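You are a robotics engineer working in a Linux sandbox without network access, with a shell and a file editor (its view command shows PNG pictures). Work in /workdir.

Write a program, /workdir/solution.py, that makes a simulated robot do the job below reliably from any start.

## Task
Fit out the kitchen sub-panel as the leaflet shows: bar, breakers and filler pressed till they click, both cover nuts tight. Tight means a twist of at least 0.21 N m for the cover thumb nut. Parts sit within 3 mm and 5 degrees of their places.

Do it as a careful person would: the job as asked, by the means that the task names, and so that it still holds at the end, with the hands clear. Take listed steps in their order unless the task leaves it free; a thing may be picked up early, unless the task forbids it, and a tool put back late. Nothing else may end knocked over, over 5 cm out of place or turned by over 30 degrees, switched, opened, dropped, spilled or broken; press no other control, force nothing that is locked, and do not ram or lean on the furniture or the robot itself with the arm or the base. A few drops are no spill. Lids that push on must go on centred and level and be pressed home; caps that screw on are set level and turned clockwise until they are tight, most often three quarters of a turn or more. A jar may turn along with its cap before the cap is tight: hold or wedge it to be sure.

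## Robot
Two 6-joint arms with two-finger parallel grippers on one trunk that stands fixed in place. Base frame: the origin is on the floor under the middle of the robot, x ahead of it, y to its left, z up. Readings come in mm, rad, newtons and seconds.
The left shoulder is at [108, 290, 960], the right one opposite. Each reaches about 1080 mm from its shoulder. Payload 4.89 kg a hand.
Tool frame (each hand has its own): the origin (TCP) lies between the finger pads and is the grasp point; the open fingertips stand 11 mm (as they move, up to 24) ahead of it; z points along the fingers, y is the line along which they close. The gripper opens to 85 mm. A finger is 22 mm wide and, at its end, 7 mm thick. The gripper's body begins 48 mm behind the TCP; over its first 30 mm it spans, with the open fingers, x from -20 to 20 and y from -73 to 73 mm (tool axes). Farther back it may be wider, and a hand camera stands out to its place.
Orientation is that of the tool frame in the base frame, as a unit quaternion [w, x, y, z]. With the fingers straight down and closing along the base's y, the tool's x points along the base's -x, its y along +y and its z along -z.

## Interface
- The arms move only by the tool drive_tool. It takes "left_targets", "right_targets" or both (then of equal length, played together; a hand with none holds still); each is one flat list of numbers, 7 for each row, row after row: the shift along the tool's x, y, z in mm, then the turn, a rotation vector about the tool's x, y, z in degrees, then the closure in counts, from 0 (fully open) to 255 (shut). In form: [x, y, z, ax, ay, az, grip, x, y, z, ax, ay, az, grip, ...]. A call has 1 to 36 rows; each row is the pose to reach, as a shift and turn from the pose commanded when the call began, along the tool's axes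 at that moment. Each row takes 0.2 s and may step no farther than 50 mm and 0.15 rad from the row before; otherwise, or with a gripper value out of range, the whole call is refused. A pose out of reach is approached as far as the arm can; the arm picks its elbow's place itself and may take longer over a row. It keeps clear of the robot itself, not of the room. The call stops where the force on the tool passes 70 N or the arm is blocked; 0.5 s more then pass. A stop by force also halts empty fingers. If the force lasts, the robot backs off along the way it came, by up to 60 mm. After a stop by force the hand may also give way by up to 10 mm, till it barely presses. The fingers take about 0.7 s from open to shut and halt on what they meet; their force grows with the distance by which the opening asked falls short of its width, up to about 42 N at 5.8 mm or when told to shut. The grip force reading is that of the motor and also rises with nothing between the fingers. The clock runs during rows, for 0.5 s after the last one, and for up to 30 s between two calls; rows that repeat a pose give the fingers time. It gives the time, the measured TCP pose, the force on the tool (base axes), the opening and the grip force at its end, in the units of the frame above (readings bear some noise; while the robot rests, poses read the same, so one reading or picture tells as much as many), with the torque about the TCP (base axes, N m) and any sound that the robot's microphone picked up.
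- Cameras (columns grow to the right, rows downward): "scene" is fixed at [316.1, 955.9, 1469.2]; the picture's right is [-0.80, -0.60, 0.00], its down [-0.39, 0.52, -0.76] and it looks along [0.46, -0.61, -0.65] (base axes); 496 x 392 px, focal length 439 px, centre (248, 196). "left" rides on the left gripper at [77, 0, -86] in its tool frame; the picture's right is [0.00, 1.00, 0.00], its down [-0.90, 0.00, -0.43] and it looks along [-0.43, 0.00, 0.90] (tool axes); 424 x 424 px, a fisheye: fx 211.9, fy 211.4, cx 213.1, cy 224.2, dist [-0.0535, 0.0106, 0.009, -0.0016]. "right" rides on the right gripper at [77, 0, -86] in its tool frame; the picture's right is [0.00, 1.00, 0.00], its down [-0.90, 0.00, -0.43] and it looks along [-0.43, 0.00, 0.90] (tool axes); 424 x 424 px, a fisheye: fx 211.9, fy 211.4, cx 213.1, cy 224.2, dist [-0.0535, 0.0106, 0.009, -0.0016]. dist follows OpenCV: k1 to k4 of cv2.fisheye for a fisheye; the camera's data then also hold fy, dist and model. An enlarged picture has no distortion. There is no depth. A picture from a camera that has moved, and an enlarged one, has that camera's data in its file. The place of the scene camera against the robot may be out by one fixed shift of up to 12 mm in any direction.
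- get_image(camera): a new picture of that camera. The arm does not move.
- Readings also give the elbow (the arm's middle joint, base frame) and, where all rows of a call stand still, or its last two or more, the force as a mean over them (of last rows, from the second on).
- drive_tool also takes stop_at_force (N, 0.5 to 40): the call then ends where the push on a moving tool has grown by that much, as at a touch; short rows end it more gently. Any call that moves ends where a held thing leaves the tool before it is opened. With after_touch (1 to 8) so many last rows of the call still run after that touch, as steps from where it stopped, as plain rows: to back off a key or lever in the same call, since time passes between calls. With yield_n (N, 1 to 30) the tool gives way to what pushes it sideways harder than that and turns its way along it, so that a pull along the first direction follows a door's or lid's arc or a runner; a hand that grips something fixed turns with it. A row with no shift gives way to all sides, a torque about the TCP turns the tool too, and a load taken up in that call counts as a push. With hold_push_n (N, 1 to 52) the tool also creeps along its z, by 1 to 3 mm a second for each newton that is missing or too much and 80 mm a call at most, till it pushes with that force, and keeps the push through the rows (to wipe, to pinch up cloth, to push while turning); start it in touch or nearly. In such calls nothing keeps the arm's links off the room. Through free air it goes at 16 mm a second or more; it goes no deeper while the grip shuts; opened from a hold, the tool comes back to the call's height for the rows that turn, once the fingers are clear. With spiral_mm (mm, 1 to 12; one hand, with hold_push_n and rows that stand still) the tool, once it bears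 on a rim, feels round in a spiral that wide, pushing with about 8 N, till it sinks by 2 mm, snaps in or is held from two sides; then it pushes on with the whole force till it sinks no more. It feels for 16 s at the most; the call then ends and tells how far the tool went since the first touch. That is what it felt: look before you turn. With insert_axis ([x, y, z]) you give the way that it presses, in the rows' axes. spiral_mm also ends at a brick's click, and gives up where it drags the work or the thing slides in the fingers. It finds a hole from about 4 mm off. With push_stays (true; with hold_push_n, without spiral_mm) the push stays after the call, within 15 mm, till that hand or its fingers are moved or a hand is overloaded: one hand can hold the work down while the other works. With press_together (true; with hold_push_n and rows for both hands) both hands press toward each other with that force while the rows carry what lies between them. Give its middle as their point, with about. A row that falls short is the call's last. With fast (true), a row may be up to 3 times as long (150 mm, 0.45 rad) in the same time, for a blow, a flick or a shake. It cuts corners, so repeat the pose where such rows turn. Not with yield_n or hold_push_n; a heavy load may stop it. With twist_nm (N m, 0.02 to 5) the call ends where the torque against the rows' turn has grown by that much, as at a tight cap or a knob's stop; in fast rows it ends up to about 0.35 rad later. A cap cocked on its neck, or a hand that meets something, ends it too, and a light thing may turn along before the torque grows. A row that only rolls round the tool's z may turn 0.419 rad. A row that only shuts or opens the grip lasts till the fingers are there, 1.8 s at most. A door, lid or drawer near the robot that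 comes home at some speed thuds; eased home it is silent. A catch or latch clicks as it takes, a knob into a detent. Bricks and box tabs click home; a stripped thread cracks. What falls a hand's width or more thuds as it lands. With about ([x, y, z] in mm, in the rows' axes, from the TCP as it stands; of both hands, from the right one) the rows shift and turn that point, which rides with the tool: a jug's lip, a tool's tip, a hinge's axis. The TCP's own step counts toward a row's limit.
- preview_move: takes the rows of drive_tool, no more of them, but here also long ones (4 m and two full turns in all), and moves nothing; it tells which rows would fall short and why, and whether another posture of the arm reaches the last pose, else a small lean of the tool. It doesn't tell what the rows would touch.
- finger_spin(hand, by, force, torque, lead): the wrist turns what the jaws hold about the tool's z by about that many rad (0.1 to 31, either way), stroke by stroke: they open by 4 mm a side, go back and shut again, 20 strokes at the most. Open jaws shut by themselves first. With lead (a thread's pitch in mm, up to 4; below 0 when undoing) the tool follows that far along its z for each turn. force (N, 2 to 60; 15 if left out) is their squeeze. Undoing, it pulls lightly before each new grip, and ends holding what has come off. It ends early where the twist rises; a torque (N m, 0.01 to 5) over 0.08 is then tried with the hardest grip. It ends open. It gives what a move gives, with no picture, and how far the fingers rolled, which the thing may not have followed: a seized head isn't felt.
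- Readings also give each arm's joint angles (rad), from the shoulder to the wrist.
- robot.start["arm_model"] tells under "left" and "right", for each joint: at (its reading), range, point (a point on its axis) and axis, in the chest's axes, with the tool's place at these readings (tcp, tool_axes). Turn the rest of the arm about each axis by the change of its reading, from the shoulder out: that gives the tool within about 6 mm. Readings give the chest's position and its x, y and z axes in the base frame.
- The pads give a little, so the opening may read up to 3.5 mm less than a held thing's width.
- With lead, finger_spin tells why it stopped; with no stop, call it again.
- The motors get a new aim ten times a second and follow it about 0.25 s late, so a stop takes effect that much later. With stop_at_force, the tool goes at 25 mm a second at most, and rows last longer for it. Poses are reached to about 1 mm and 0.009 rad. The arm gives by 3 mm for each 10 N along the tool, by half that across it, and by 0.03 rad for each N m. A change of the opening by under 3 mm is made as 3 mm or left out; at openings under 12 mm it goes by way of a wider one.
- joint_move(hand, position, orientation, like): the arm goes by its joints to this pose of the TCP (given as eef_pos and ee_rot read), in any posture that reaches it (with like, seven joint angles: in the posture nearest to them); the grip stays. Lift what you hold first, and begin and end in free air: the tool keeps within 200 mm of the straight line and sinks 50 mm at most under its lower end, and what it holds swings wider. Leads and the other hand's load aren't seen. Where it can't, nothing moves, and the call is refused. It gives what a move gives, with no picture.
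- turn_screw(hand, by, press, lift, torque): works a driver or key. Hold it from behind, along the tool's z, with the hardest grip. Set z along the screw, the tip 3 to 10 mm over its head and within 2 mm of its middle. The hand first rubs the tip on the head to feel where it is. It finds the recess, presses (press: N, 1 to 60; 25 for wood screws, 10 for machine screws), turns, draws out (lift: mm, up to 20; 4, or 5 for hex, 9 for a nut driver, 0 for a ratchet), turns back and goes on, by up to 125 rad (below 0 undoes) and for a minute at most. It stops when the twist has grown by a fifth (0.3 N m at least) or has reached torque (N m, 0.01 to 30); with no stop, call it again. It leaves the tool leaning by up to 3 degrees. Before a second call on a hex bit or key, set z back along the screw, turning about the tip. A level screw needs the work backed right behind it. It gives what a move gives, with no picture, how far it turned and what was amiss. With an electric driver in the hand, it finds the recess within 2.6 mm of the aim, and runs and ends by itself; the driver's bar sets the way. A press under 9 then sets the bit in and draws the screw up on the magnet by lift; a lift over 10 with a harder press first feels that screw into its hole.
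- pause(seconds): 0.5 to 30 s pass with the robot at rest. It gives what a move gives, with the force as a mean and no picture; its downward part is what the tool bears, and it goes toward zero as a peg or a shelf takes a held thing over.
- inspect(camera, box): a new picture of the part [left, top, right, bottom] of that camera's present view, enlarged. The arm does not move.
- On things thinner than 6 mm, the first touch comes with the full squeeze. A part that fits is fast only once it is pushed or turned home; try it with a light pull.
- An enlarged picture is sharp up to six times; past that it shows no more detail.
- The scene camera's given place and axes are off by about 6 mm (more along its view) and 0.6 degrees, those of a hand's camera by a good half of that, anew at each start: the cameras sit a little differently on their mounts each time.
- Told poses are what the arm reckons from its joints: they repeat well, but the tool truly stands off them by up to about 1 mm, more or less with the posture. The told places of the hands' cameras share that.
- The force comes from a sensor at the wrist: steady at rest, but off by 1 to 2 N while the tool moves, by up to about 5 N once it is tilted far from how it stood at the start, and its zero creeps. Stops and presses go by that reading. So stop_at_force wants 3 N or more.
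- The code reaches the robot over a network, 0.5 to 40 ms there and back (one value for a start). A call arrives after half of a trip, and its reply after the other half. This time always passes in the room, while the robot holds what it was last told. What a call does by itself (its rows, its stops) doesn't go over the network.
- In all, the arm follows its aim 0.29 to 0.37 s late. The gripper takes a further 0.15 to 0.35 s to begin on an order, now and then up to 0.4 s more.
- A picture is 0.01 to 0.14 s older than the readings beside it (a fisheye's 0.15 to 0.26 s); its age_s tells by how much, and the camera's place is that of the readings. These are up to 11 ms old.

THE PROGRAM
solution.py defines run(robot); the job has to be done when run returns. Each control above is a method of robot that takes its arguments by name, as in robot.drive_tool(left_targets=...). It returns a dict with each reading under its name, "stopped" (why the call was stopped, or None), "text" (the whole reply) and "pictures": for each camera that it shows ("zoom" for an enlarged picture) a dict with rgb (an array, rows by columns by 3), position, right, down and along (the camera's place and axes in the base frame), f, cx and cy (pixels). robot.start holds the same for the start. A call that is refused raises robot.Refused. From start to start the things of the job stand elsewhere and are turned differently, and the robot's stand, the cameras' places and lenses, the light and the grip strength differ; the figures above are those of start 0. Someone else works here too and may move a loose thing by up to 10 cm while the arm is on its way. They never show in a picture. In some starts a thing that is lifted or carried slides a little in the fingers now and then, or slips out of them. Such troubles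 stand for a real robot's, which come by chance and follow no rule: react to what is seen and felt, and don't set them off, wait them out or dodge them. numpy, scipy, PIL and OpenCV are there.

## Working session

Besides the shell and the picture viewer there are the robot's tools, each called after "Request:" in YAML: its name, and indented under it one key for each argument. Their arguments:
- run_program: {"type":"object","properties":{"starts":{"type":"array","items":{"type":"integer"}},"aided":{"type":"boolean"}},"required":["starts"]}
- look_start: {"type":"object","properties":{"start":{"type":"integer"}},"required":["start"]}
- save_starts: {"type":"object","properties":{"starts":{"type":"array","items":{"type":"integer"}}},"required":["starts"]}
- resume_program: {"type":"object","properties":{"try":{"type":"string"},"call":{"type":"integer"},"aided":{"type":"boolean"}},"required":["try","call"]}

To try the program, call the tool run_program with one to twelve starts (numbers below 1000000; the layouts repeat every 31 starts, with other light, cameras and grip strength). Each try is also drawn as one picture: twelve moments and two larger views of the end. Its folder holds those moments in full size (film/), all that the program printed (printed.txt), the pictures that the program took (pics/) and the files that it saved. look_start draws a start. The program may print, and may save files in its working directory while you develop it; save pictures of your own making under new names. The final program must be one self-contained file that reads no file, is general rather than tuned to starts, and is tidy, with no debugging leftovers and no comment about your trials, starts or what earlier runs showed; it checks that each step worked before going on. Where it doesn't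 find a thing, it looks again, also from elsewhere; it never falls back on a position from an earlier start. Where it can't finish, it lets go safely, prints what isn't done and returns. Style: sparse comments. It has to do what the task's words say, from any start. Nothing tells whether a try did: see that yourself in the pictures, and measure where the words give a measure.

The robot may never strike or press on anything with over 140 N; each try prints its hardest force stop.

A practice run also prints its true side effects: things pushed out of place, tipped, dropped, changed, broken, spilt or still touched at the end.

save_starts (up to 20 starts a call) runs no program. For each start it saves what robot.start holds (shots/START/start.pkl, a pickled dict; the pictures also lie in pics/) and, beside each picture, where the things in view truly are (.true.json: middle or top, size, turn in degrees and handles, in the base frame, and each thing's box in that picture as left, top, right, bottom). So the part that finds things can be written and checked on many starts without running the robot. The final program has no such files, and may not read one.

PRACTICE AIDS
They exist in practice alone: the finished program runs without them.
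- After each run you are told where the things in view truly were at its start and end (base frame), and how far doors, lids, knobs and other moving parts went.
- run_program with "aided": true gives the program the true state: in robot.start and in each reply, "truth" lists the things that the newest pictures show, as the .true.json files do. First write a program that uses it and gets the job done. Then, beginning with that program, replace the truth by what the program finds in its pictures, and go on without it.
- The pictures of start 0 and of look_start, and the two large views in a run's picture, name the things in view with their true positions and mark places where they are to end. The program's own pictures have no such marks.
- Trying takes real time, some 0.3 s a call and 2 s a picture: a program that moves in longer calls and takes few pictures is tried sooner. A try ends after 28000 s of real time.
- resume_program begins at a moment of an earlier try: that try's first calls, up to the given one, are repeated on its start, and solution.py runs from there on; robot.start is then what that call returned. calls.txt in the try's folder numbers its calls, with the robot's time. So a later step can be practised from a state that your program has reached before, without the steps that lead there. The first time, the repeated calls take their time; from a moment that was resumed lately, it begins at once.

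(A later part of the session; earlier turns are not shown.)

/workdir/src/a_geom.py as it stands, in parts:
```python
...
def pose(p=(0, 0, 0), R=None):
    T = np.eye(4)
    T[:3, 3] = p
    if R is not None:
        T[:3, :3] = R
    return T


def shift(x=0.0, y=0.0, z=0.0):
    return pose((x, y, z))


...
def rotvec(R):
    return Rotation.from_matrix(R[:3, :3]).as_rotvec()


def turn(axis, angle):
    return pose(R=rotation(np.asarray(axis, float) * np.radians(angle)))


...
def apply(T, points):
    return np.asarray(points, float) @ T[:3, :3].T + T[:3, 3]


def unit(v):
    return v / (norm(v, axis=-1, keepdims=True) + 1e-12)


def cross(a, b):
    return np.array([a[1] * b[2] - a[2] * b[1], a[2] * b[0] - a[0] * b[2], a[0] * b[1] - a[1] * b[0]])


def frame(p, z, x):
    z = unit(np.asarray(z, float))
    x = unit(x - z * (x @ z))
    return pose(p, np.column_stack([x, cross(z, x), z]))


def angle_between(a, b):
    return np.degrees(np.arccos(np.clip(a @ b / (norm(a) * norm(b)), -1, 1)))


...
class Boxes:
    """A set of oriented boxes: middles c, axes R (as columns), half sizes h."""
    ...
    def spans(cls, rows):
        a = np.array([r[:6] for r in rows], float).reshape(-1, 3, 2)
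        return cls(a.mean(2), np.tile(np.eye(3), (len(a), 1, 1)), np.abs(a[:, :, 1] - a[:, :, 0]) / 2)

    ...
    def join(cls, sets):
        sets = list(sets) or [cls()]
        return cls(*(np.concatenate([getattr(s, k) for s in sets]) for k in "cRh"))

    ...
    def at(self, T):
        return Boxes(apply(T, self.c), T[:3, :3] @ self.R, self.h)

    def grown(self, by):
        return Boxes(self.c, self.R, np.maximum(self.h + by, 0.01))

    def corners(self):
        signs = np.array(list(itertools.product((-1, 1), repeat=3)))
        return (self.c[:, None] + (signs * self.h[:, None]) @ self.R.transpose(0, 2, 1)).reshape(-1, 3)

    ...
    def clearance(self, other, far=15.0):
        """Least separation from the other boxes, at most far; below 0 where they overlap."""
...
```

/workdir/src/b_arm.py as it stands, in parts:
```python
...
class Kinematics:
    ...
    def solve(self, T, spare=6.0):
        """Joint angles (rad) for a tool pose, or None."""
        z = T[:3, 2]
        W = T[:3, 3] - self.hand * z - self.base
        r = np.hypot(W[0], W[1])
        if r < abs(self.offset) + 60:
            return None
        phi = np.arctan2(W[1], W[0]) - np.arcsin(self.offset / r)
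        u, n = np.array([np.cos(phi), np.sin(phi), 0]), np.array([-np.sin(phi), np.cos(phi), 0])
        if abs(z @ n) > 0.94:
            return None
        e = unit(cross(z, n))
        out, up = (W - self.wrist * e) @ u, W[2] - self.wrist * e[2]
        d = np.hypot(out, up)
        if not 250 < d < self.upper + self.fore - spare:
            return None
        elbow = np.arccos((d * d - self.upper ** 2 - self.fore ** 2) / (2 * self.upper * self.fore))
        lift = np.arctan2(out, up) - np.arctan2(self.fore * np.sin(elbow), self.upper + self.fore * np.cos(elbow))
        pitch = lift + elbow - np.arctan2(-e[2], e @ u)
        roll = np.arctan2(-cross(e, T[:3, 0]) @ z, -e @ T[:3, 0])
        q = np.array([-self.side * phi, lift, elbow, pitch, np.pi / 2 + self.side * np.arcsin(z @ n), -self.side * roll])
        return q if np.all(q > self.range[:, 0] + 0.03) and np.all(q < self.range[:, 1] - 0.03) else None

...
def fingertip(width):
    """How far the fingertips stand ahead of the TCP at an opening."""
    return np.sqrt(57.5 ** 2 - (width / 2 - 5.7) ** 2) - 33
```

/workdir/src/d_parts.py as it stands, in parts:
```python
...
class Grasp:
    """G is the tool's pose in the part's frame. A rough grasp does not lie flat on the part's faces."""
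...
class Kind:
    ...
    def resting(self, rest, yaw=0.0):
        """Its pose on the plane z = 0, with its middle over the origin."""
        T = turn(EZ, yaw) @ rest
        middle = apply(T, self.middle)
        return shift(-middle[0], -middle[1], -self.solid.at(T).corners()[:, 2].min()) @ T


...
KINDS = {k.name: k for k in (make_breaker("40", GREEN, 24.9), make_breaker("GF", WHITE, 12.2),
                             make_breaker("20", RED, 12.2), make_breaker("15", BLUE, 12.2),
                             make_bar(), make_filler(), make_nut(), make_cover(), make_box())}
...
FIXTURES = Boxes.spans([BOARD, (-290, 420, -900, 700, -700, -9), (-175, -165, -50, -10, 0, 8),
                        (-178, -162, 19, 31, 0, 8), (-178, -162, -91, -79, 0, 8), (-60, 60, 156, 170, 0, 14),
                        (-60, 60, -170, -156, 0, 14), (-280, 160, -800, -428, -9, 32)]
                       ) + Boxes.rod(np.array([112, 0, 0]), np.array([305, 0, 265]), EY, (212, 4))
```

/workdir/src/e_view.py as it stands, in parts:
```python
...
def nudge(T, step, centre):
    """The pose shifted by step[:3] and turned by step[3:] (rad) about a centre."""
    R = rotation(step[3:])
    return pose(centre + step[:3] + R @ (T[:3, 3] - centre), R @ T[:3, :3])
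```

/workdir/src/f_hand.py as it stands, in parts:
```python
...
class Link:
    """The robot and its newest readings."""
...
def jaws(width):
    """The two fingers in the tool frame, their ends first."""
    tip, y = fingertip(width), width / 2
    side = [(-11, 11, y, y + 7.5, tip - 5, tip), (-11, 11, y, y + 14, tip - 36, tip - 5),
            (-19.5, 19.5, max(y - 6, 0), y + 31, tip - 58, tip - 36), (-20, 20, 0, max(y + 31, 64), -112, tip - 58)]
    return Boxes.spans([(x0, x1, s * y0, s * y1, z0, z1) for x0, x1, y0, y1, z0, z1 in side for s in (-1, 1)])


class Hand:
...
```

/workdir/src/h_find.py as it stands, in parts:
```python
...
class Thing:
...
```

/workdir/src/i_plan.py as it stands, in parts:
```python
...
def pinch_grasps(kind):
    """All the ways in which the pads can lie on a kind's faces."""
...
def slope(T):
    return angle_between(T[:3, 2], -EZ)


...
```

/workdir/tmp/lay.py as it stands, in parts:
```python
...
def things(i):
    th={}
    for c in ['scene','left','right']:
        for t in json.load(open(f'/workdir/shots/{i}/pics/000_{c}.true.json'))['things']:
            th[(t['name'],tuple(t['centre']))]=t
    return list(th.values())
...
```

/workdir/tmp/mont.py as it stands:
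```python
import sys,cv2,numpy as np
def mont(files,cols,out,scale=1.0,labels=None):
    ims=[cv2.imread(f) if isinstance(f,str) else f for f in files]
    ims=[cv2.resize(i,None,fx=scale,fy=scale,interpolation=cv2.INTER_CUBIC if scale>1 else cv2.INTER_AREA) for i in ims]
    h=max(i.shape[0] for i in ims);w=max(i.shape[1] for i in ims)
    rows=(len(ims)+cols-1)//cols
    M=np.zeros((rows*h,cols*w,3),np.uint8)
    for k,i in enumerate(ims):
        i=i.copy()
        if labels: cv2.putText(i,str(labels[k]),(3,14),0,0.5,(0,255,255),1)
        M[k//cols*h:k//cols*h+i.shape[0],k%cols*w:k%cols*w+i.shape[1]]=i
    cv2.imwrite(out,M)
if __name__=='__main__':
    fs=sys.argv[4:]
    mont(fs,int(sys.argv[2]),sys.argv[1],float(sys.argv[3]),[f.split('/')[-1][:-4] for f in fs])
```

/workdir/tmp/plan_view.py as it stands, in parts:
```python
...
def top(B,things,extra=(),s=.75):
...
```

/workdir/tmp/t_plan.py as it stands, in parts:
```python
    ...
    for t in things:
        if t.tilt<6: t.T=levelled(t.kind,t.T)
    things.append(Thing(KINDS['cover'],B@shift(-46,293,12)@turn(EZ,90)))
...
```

View /workdir/tmp/m.png

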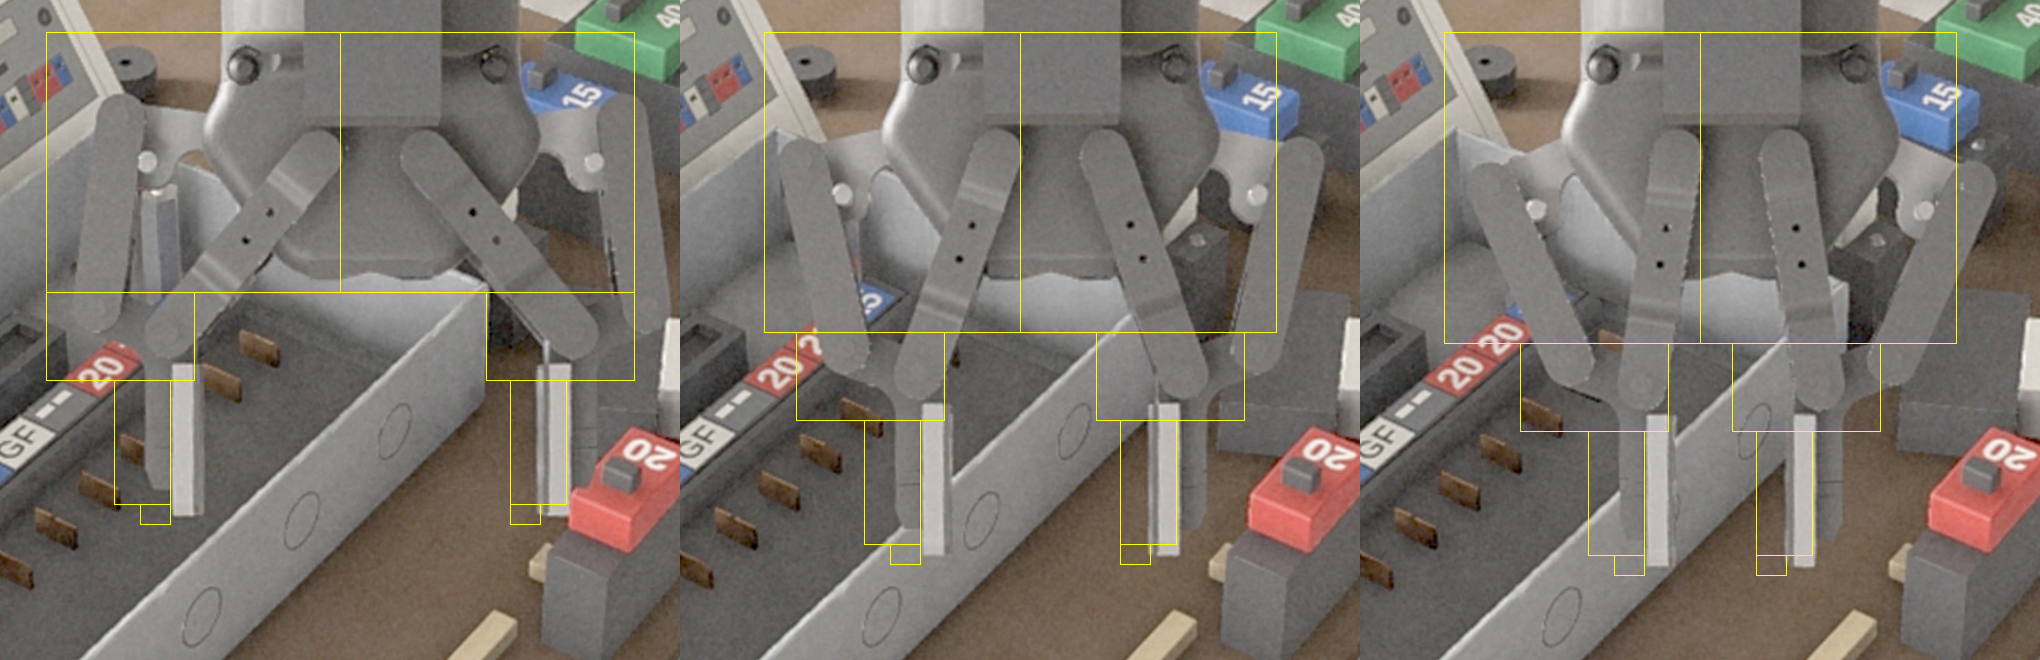

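```bash
cd /workdir && python3 - <<'EOF'
p='src/f_hand.py'; s=open(p).read()
s=s.replace('''    side = [(-11, 11, y, y + 7.5, tip - 5, tip), (-11, 11, y, y + 14, tip - 36, tip - 5),
            (-19.5, 19.5, max(y - 6, 0), y + 31, tip - 58, tip - 36), (-20, 20, 0, max(y + 31, 64), -112, tip - 58)]
''','''    side = [(-11, 11, y, y + 7.5, tip - 6, tip), (-11, 11, y, y + 14, tip - 36, tip - 6),
            (-8, 8, y + 14, y + 21, tip - 38, tip - 22), (-19.5, 19.5, max(y - 3, 0), y + 16, tip - 60, tip - 38),
            (-13, 13, y + 16, y + 31, tip - 56, tip - 40), (-20, 20, 0, y * 0.7 + 44, tip - 74, tip - 56),
            (-20, 20, 0, max(y + 31, 68), -112, tip - 74)]
''')
open(p,'w').write(s)
p='src/b_arm.py'; s=open(p).read()
s=s.replace("elbow = np.arccos((d * d - self.upper ** 2 - self.fore ** 2) / (2 * self.upper * self.fore))","elbow = np.arccos(min((d * d - self.upper ** 2 - self.fore ** 2) / (2 * self.upper * self.fore), 1))")
open(p,'w').write(s)
EOF
cd tmp && cat > t6.py <<'EOF'
import sys,pickle,time,json;sys.path.insert(0,'/workdir/src');sys.path.insert(0,'/workdir/tmp')
from i_plan import *
for name,w in (('20',44),('nut',26.8),('filler',16)):
  k=KINDS[name]
  print(name)
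  for ang in (30,45,60):
    out=[]
    for g in pinch_grasps(k)[::2]:
        if abs(g.width-w)<.1 and abs(g.G[0,2])<.01 and abs(g.G[0,1])>.99 and g.G[1,2]<0 and abs(slope(g.G)-ang)<1:
            tips=jaws(int(w))[:2].at(g.G).corners()
            out.append((round(g.merit,2),round(tips[:,1].min(),1),round(tips[:,2].min(),1)))
    print(ang,sorted(out,key=lambda o:-o[1])[:10])
EOF
python3 t6.py | sed 's/np.float64//g'
```

```text
20
30 [((0.29), (-3.5), (43.8)), ((0.33), (-5.4), (44.9)), ((0.36), (-7.3), (46.0)), ((0.49), (-8.1), (44.7)), ((0.37), (-9.2), (47.1)), ((0.49), (-10.0), (45.8)), ((0.33), (-11.1), (48.1)), ((0.46), (-11.8), (46.8)), ((0.58), (-12.6), (45.6)), ((0.26), (-13.0), (49.2))]
45 [((0.3), (-6.5), (45.5)), ((0.26), (-8.0), (47.0)), ((0.36), (-9.1), (45.9)), ((0.47), (-10.1), (44.9)), ((0.29), (-10.5), (47.4)), ((0.39), (-11.6), (46.3)), ((0.49), (-12.7), (45.3)), ((0.29), (-13.1), (47.8)), ((0.38), (-14.1), (46.8)), ((0.48), (-15.2), (45.7))]
60 [((0.29), (-4.6), (45.0)), ((0.33), (-6.8), (45.7)), ((0.27), (-7.6), (47.2)), ((0.43), (-8.0), (45.0)), ((0.35), (-8.9), (46.4)), ((0.44), (-10.2), (45.7)), ((0.54), (-11.5), (44.9))]
nut
30 [((0.51), (-6.3), (2.0)), ((0.65), (-7.1), (0.7)), ((0.51), (-7.5), (2.7)), ((0.8), (-7.8), (-0.6)), ((0.65), (-8.2), (1.4)), ((0.51), (-8.6), (3.4)), ((0.91), (-8.6), (-1.9)), ((0.8), (-9.0), (0.1)), ((0.97), (-9.3), (-3.2)), ((0.65), (-9.4), (2.1))]
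45 [((0.5), (-5.4), (-1.1)), ((0.5), (-6.4), (-0.2)), ((0.75), (-6.5), (-2.2)), ((0.5), (-7.3), (0.8)), ((0.75), (-7.4), (-1.2)), ((0.87), (-7.6), (-3.2)), ((0.5), (-8.3), (1.7)), ((0.75), (-8.4), (-0.3)), ((0.87), (-8.5), (-2.3)), ((0.95), (-8.6), (-4.3))]
60 [((0.63), (-4.6), (-3.6)), ((0.63), (-5.3), (-2.5)), ((0.63), (-5.9), (-1.3)), ((0.81), (-5.9), (-4.4)), ((0.63), (-6.6), (-0.2)), ((0.81), (-6.6), (-3.2)), ((0.81), (-7.2), (-2.1)), ((0.91), (-7.2), (-5.1)), ((0.63), (-7.3), (1.0)), ((0.63), (-7.9), (2.1))]
filler
30 [((0.36), (-2.5), (13.3)), ((0.46), (-3.2), (12.0)), ((0.42), (-4.6), (14.5)), ((0.53), (-5.3), (13.2)), ((0.46), (-6.6), (15.7)), ((0.58), (-7.4), (14.4)), ((0.71), (-8.1), (13.1)), ((0.47), (-8.7), (16.9)), ((0.6), (-9.5), (15.6)), ((0.73), (-10.2), (14.3))]
45 [((0.43), (-4.2), (13.4)), ((0.41), (-5.9), (15.1)), ((0.53), (-7.0), (14.0)), ((0.37), (-7.6), (16.8)), ((0.48), (-8.7), (15.7)), ((0.59), (-9.7), (14.7)), ((0.39), (-10.3), (17.4)), ((0.71), (-10.8), (13.6)), ((0.49), (-11.4), (16.3)), ((0.59), (-12.5), (15.3))]
60 [((0.39), (-4.2), (14.6)), ((0.5), (-5.5), (13.8)), ((0.43), (-6.5), (15.6)), ((0.36), (-7.5), (17.4)), ((0.53), (-7.8), (14.9)), ((0.45), (-8.8), (16.6)), ((0.63), (-9.1), (14.1)), ((0.54), (-10.1), (15.9)), ((0.74), (-10.4), (13.4)), ((0.63), (-11.4), (15.1))]
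```

```bash
cd /workdir && cat > src/i_plan.py <<'EOF'
from h_find import *  #DEV
# ---------------------------------------------------------------- planning grasps

STEEPEST = 62


@functools.lru_cache(maxsize=None)
def pinch_grasps(kind):
    """The ways in which the pads can lie on a kind's faces, in groups of one orientation, the firmest first."""
    groups = []
    for axis, span in kind.pinches:
        s, closing = np.reshape(span, (3, 2)).astype(float), np.eye(3)[axis]
        width = s[axis, 1] - s[axis, 0]
        s[axis] = s[axis].mean()
        face = np.array(list(itertools.product(*(np.arange(lo + 0.5, hi + 0.01) if hi > lo else [lo] for lo, hi in s))))
        fingers = jaws(int(width) + 4).at(shift(z=-fingertip(int(width) + 4)))
        for angle in np.arange(0, 360, 7.5 if kind.name == "nut" else 15):
            z = turn(closing, angle)[:3, (axis + 2) % 3]
            A, group = frame(s.mean(1), z, cross(closing, z)), []
            x, _, depth = apply(inv(A), face).T
            for u, tip in itertools.product(np.linspace(-1, 1, 7) * max(x.max() - 7, 4),
                                            depth.min() + np.r_[6:19:1.5, 20:36:3]):
                under = (np.abs(x - u) < 11) & (depth < tip)
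                if (under.sum() > min(130, 0.45 * len(face)) and tip < depth.max() + 6
                        and fingers.at(A @ shift(u, 0, tip)).clearance(kind.solid) > 1.4):
                    merit = min(under.sum() / min(280, len(face)), 1) - norm(face[under].mean(0) - kind.middle) / 100
                    group.append((merit - abs(u) / 1000, A @ shift(u, 0, tip - fingertip(width))))
            group.sort(key=lambda pair: -pair[0])
            for spin, flip in itertools.product(range(0, 180, 20) if kind.name == "nut" else [0], (0, 180)):
                S, F = turn(EZ, spin), turn(EZ, flip)
                groups.append([Grasp(S @ G @ F, width, merit) for merit, G in group])
    return [group for group in groups if group]


def slope(T):
    return angle_between(T[:3, 2], -EZ)


def levelled(kind, T):
    """The pose turned about its middle into the nearest one that it can rest in."""
    up = max((T[:3, :3] @ rest[2, :3] for rest in kind.rests), key=lambda v: v[2])
    return nudge(T, np.r_[0, 0, 0, unit(cross(up, EZ)) * np.radians(angle_between(up, EZ))], apply(T, kind.middle))


class Access:
    """How a hand gets at a thing: the grasp, the opening, and the shift that takes it into free air."""

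    def __init__(self, thing, grasp, opening, away):
        self.thing, self.grasp, self.opening, self.away = thing, grasp, opening, away
        self.T = thing.T @ grasp.G


class Planner:
    """Finds how to get hold of a kind of thing, setting it down and taking it anew where need be."""

    def __init__(self, hand, kind, board, others, margin):
        self.hand, self.kind, self.board = hand, kind, board
        self.ground, self.others = FIXTURES[:2].at(board), others.grown(margin)
        self.obstacles = self.ground + self.others

    def access(self, thing, grasp):
        T, hand = thing.T @ grasp.G, self.hand
        if jaws(int(grasp.width)).at(T).clearance(self.obstacles, 2) < 1 or hand.room(T, self.obstacles, hand.palm) < 5:
            return None
        inward = unit((hand.arm.base - T[:3, 3]) * (1, 1, 0))
        around, solid = self.obstacles + thing.solid, thing.solid
        tight = min(solid.clearance(self.others), 0) - 0.5
        for extra, way in itertools.product((20, 14) if grasp.rough else (14, 8), (EZ, unit(EZ + inward / 2), -T[:3, 2])):
            opening = int(min(grasp.width + extra, 85))
            for distance in range(0, 140, 10):
                move = pose(way * distance)
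                empty, load = jaws(opening).at(move @ T).clearance(around), solid.at(move).clearance(self.others)
                if empty < 1 or load < tight or hand.room(move @ T, self.obstacles, hand.palm, 3) < 5:
                    break
                if distance >= 30 and min(empty, load) > 11:
                    return Access(thing, grasp, opening, way * distance)
        return None

    def accesses(self, thing, groups, sag=None, rest=None):
        """The grasps that work, the better ones first.

        With sag they are rough ones, made as if the thing were turned by it. With rest they also suit setting it down so.
        """
        poses = [thing.T @ (np.eye(4) if sag is None else sag)] + ([] if rest is None else [self.kind.resting(rest)])
        rated = [(group[0].merit - sum((a / 70) ** 2 for a in slopes), group) for group in groups
                 for slopes in [[slope(P @ group[0].G) for P in poses]] if max(slopes) < STEEPEST]
        for _, group in sorted(rated, key=lambda pair: -pair[0]):
            if self.hand.room(poses[0] @ group[0].G, self.obstacles, self.hand.palm, -20) < -25:
                continue
            tips = jaws(int(group[0].width))[:4]
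            grasps = (g if sag is None else Grasp(sag @ g.G, g.width, g.merit, True) for g in group
                      if rest is None or tips.at(poses[1] @ g.G).corners()[:, 2].min() > 1.2)
            yield from itertools.islice(filter(None, (self.access(thing, g) for g in grasps)), 2)

    def direct(self, thing):
        """An access that leads to fitting the thing without setting it down again."""
        for grasp in sorted(self.kind.holds, key=lambda g: (abs(g.G[1, 3]), -(thing.T @ g.G @ DOWN)[0, 0])):
            found = slope(thing.T @ grasp.G) < 25 and self.access(thing, grasp)
            if found:
                return found
        if self.kind.name == "bar":
            return next(self.accesses(thing, [g for g in pinch_grasps(self.kind) if abs(g[0].G[1, 2]) < 0.55]), None)
        return None

    @functools.cached_property
    def spots(self):
        """Roomy places on the board within easy reach."""
        rated, mark = [], Boxes.spans([(-1, 1, -1, 1, 4, 30)])
        for x, y in itertools.product(range(-180, 100, 10), range(-370, 400, 15)):
            P = self.board @ shift(x, y)
            if norm((P[:3, 3] - self.hand.arm.base)[:2]) < 870:
                room = min(mark.at(P).clearance(self.others, 70), x - BOARD[0] - 5, y - BOARD[2] - 5)
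                rated.append((room + 0.05 * min(x, -100), P))
        chosen = []
        for room, P in sorted(rated, key=lambda pair: -pair[0]):
            if room > 5 and len(chosen) < 10 and all(gap(P, other)[0] > 40 for other in chosen):
                chosen.append(P)
        return chosen

    def places(self, rest):
        """The thing at the spots where it has room, each with the spot's rank."""
        for (rank, P), yaw in itertools.product(enumerate(self.spots), range(0, 360, 30)):
            thing = Thing(self.kind, P @ self.kind.resting(rest, yaw))
            corners = apply(inv(self.board), thing.solid.corners())
            if thing.solid.clearance(self.others) > 4 and np.all(corners[:, :2] > (BOARD[0] + 8, BOARD[2] + 8)):
                yield rank, thing

    def setting_down(self, places, grasp):
        """Accesses to the places, first those that are roomy and have the hand point away from the shoulder."""
        def awkward(place):
            T = place[1].T @ grasp.G
            return 0.3 * place[0] - T[:3, 2] @ unit((T[:3, 3] - self.hand.arm.base) * (1, 1, 0)) - 0.1 * (T @ DOWN)[0, 0]

        return filter(None, (self.access(thing, grasp) for _, thing in sorted(places, key=awkward)))

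    def sags(self, thing):
        yield None
        flat = inv(thing.T) @ levelled(self.kind, thing.T)
        if gap(flat, np.eye(4))[1] > 8:
            yield flat
        if self.kind.name == "bar":
            yield from (flat @ shift(z=10) @ turn(EY, roll) @ shift(z=-10) for roll in (-12, 12, -24, 24))

    def transfer(self, thing, depth):
        """Where to take and where to leave a thing so that it can be fitted after so many transfers (any, for 0)."""
        kind = self.kind
        for sag, rest in itertools.product(self.sags(thing), kind.rests[:1 if depth == 1 and kind.name != "bar" else None]):
            settle, places, leads_on = np.eye(4) if sag is None else sag, None, {}
            for take in itertools.islice(self.accesses(thing, pinch_grasps(kind), sag, rest), 16):
                places = list(self.places(rest @ inv(settle))) if places is None else places
                for leave in self.setting_down([p for p in places if leads_on.get(p[1], True)], take.grasp):
                    if depth and leave.thing not in leads_on:
                        lying = Thing(kind, leave.thing.T @ settle)
                        leads_on[leave.thing] = self.direct(lying) if depth == 1 else self.transfer(lying, depth - 1)
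                    if leads_on.get(leave.thing, True):
                        return take, leave
        return None


EOF
cd tmp && sed -i "s/        if t.tilt<6: t.T=levelled(t.kind,t.T)/        if t.tilt<6: t.T=levelled(t.kind,t.T)\n        elif t.kind.name=='nut': t.T=frame(t.T[:3,3],t.T[:3,2],cross(EZ,t.T[:3,2]))/" t_plan.py && timeout 570 python3 t_plan.py | grep -v 'd 1 3 w74/85 s4[45] \|nut d 1 3 w26/40 s[0-9] \|filler d 1 3'
```

```text
40 152 1.5; GF 152 1.3; 20 152 1.5; 15 152 1.2; bar 68 0.4; filler 74 0.6; nut 864 0.7; cover 0 0.0; box 0 0.0; 
== 0
   bar 3 w20/34 s0 m0.86 up80 0.0s
   20 d 1 3 w74/85 s41 m0.97 up40 -> w74/85 s30 m0.97 up30 [ -50. -250.   34.] 0.2s
   nut d 1 3 w26/34 s30 m0.55 up70 -> w26/40 s30 m0.55 up30 [-100. -325.    8.] 0.3s
== 1
   bar 3 w20/34 s10 m0.37 up30 0.0s
   nut d 1 3 w26/40 s30 m0.93 up30 -> w26/40 s30 m0.93 up30 [-100. -325.    8.] 0.2s
== 4
   bar 3 w20/34 s10 m0.20 up70 0.0s
   nut d 1 3 w26/40 s30 m0.85 up30 -> w26/40 s30 m0.85 up30 [-100. -325.    8.] 0.2s
== 9
   bar d 1 0.5 w20/34 s11 m0.78 up40 rough -> w20/40 s0 m0.78 up30 rough [-150.   95.   12.] 2.1s
== 17
   bar NONE 4.1s
== 18
   bar NONE 4.9s
   GF d 2 3 w74/85 s0 m0.90 up50 -> w74/85 s0 m0.90 up30 [ -40. -325.   12.] 0.5s
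== 21
   bar 0.5 w12/20 s29 m0.33 up40 0.3s
   filler d 2 3 w16/30 s1 m0.92 up40 -> w16/30 s0 m0.92 up40 [-100. -325.   12.] 0.3s
== 22
   bar 3 w20/28 s0 m0.66 up30 0.0s
   nut d 1 3 w26/40 s46 m0.75 up40 -> w26/40 s45 m0.75 up30 [-100. -325.    8.] 0.2s
== 23
   bar NONE 1.6s
   filler d 2 3 w16/30 s0 m0.92 up40 -> w16/30 s0 m0.92 up40 [-100. -325.   12.] 1.0s
   nut d 1 3 w26/40 s18 m0.84 up30 -> w26/40 s14 m0.84 up30 [-100. -325.    8.] 0.3s
== 25
   bar 3 w20/34 s1 m0.53 up70 0.0s
   GF d 2 3 w74/85 s15 m0.71 up40 -> w74/85 s14 m0.71 up40 [-170.  140.   12.] 1.5s
   GF d 2 3 w74/82 s44 m0.65 up80 -> w74/85 s45 m0.65 up30 [ -40. -325.   12.] 0.9s
   nut d 1 3 w26/40 s30 m0.93 up70 -> w26/40 s30 m0.93 up30 [-100. -325.    8.] 0.3s
== 29
   bar 3 w20/34 s17 m0.61 up30 0.0s
== 30
   bar 3 w20/34 s13 m0.62 up30 0.0s
   GF d 1 3 w74/85 s16 m0.79 up70 -> w74/85 s60 m0.79 up40 [   0. -235.   34.] 0.4s
   15 d 1 3 w44/58 s44 m0.41 up40 -> w44/58 s44 m0.41 up30 [-100. -325.   34.] 0.4s
   filler d 2 3 w16/30 s0 m0.92 up40 -> w16/30 s0 m0.92 up40 [-100. -325.   12.] 1.0s
```

```bash
cd /workdir/tmp && cat > t7.py <<'EOF'
import sys,pickle,time,json;sys.path.insert(0,'/workdir/src');sys.path.insert(0,'/workdir/tmp')
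from i_plan import *
from plan_view import top,mont
class Rb: start=pickle.load(open('/workdir/shots/0/start.pkl','rb'))
link=Link(Rb); L=Hand(link,'left')
CAL=pickle.load(open('/workdir/tmp/box12.pkl','rb'));ims=[]
for n in (40,48,49,54):
    d=[d for d in CAL if d.endswith(str(n))][0]
    B=CAL[d][0]; raw=pickle.load(open('/workdir/tmp/found%s.pkl'%d[-2:],'rb')); things=[Thing(KINDS[n],T) for n,T in raw]
    things.append(Thing(KINDS['cover'],B@shift(-46,293,12)@turn(EZ,90)))
    t=[t for t in things if t.kind.name=='bar'][0]
    P=Planner(L,t.kind,B,FIXTURES[2:].at(B)+KINDS['box'].solid.at(B)+Boxes.join(o.solid for o in things if o is not t),.5)
    print(n%31,(inv(B)@t.T)[:3].round(2).tolist())
    ex=[]
    for sag in P.sags(t):
        a=list(P.accesses(t,pinch_grasps(t.kind),sag)); print('  sag',None if sag is None else np.degrees(rotvec(sag)).round(),len(a),[round(slope(x.T)) for x in a[:6]])
    pl=list(P.places(t.kind.rests[1])); good=[p for r,p in pl if P.direct(p)]
    print('  spots',[apply(inv(B),s[:3,3])[:2].round().tolist() for s in P.spots],len(pl),len(good))
    ims.append(top(B,raw,[(p.solid,(0,255,0) if p in good else (0,0,120)) for r,p in pl]))
mont(ims,2,'m.png')
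EOF
python3 t7.py
```

```text
9 [[0.58, 0.29, -0.76, -132.44], [-0.18, 0.96, 0.23, 61.21], [0.8, 0.0, 0.6, 3.86]]
  sag None 0 []
  sag [ -0. -37.   0.] 10 [15, 15, 15, 15, 30, 30]
  sag [  0. -49.   0.] 14 [12, 12, 12, 12, 19, 19]
  sag [ -0. -25.   0.] 0 []
  sag [  0. -61.   0.] 0 []
  sag [ -0. -13.   0.] 0 []
  spots [[-150.0, 95.0], [-130.0, -265.0], [-130.0, -40.0], [-130.0, 35.0], [-130.0, -100.0], [-180.0, 65.0], [-120.0, 125.0], [10.0, -265.0], [-60.0, 260.0], [30.0, 260.0]] 8 0
17 [[0.46, -0.12, -0.88, -175.58], [-0.06, -0.99, 0.11, 50.04], [-0.89, 0.0, -0.46, 14.45]]
  sag None 0 []
  sag [  0. -27.  -0.] 24 [0, 0, 0, 0, 15, 15]
  sag [ -0. -39.  -0.] 12 [12, 12, 12, 12, 19, 19]
  sag [  0. -15.  -0.] 12 [12, 12, 12, 12, 19, 19]
  sag [ -0. -51.  -0.] 0 []
  sag [ 0. -3. -0.] 0 []
  spots [[-150.0, 95.0], [-130.0, -25.0], [-120.0, -205.0], [-130.0, -85.0], [-130.0, 20.0], [-180.0, 65.0], [-160.0, -220.0], [-120.0, -145.0], [-120.0, 65.0], [-120.0, 125.0]] 12 0
18 [[-0.08, -0.99, -0.12, -176.93], [-0.59, 0.14, -0.79, -48.33], [0.8, 0.0, -0.6, 18.4]]
  sag None 0 []
  sag [-0. 37.  0.] 24 [0, 0, 0, 0, 15, 15]
  sag [ 0. 25.  0.] 17 [12, 12, 19, 19, 19, 19]
  sag [-0. 49.  0.] 20 [12, 12, 12, 12, 19, 19]
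  sag [ 0. 13.  0.] 2 [24, 24]
  sag [-0. 61.  0.] 4 [24, 24, 24, 24]
  spots [[-140.0, -130.0], [-130.0, -25.0], [-180.0, 155.0], [-130.0, -70.0], [-130.0, 50.0], [-170.0, 65.0], [-130.0, 155.0], [-120.0, -205.0], [-90.0, -235.0], [50.0, 260.0]] 4 0
23 [[-0.03, -0.12, 0.99, -150.79], [0.0, -0.99, -0.12, -31.06], [1.0, 0.0, 0.03, 6.5]]
  sag None 0 []
  sag [  0. -14.   0.] 0 []
  sag [-0. 10.  0.] 0 []
  sag [  0. -26.   0.] 0 []
  sag [-0. 22.  0.] 0 []
  spots [[-140.0, 155.0], [-130.0, -325.0], [-180.0, 155.0], [-180.0, -325.0], [-130.0, -130.0], [-130.0, -40.0], [-130.0, 65.0], [-120.0, -190.0], [-130.0, -85.0], [-130.0, 5.0]] 12 0
```

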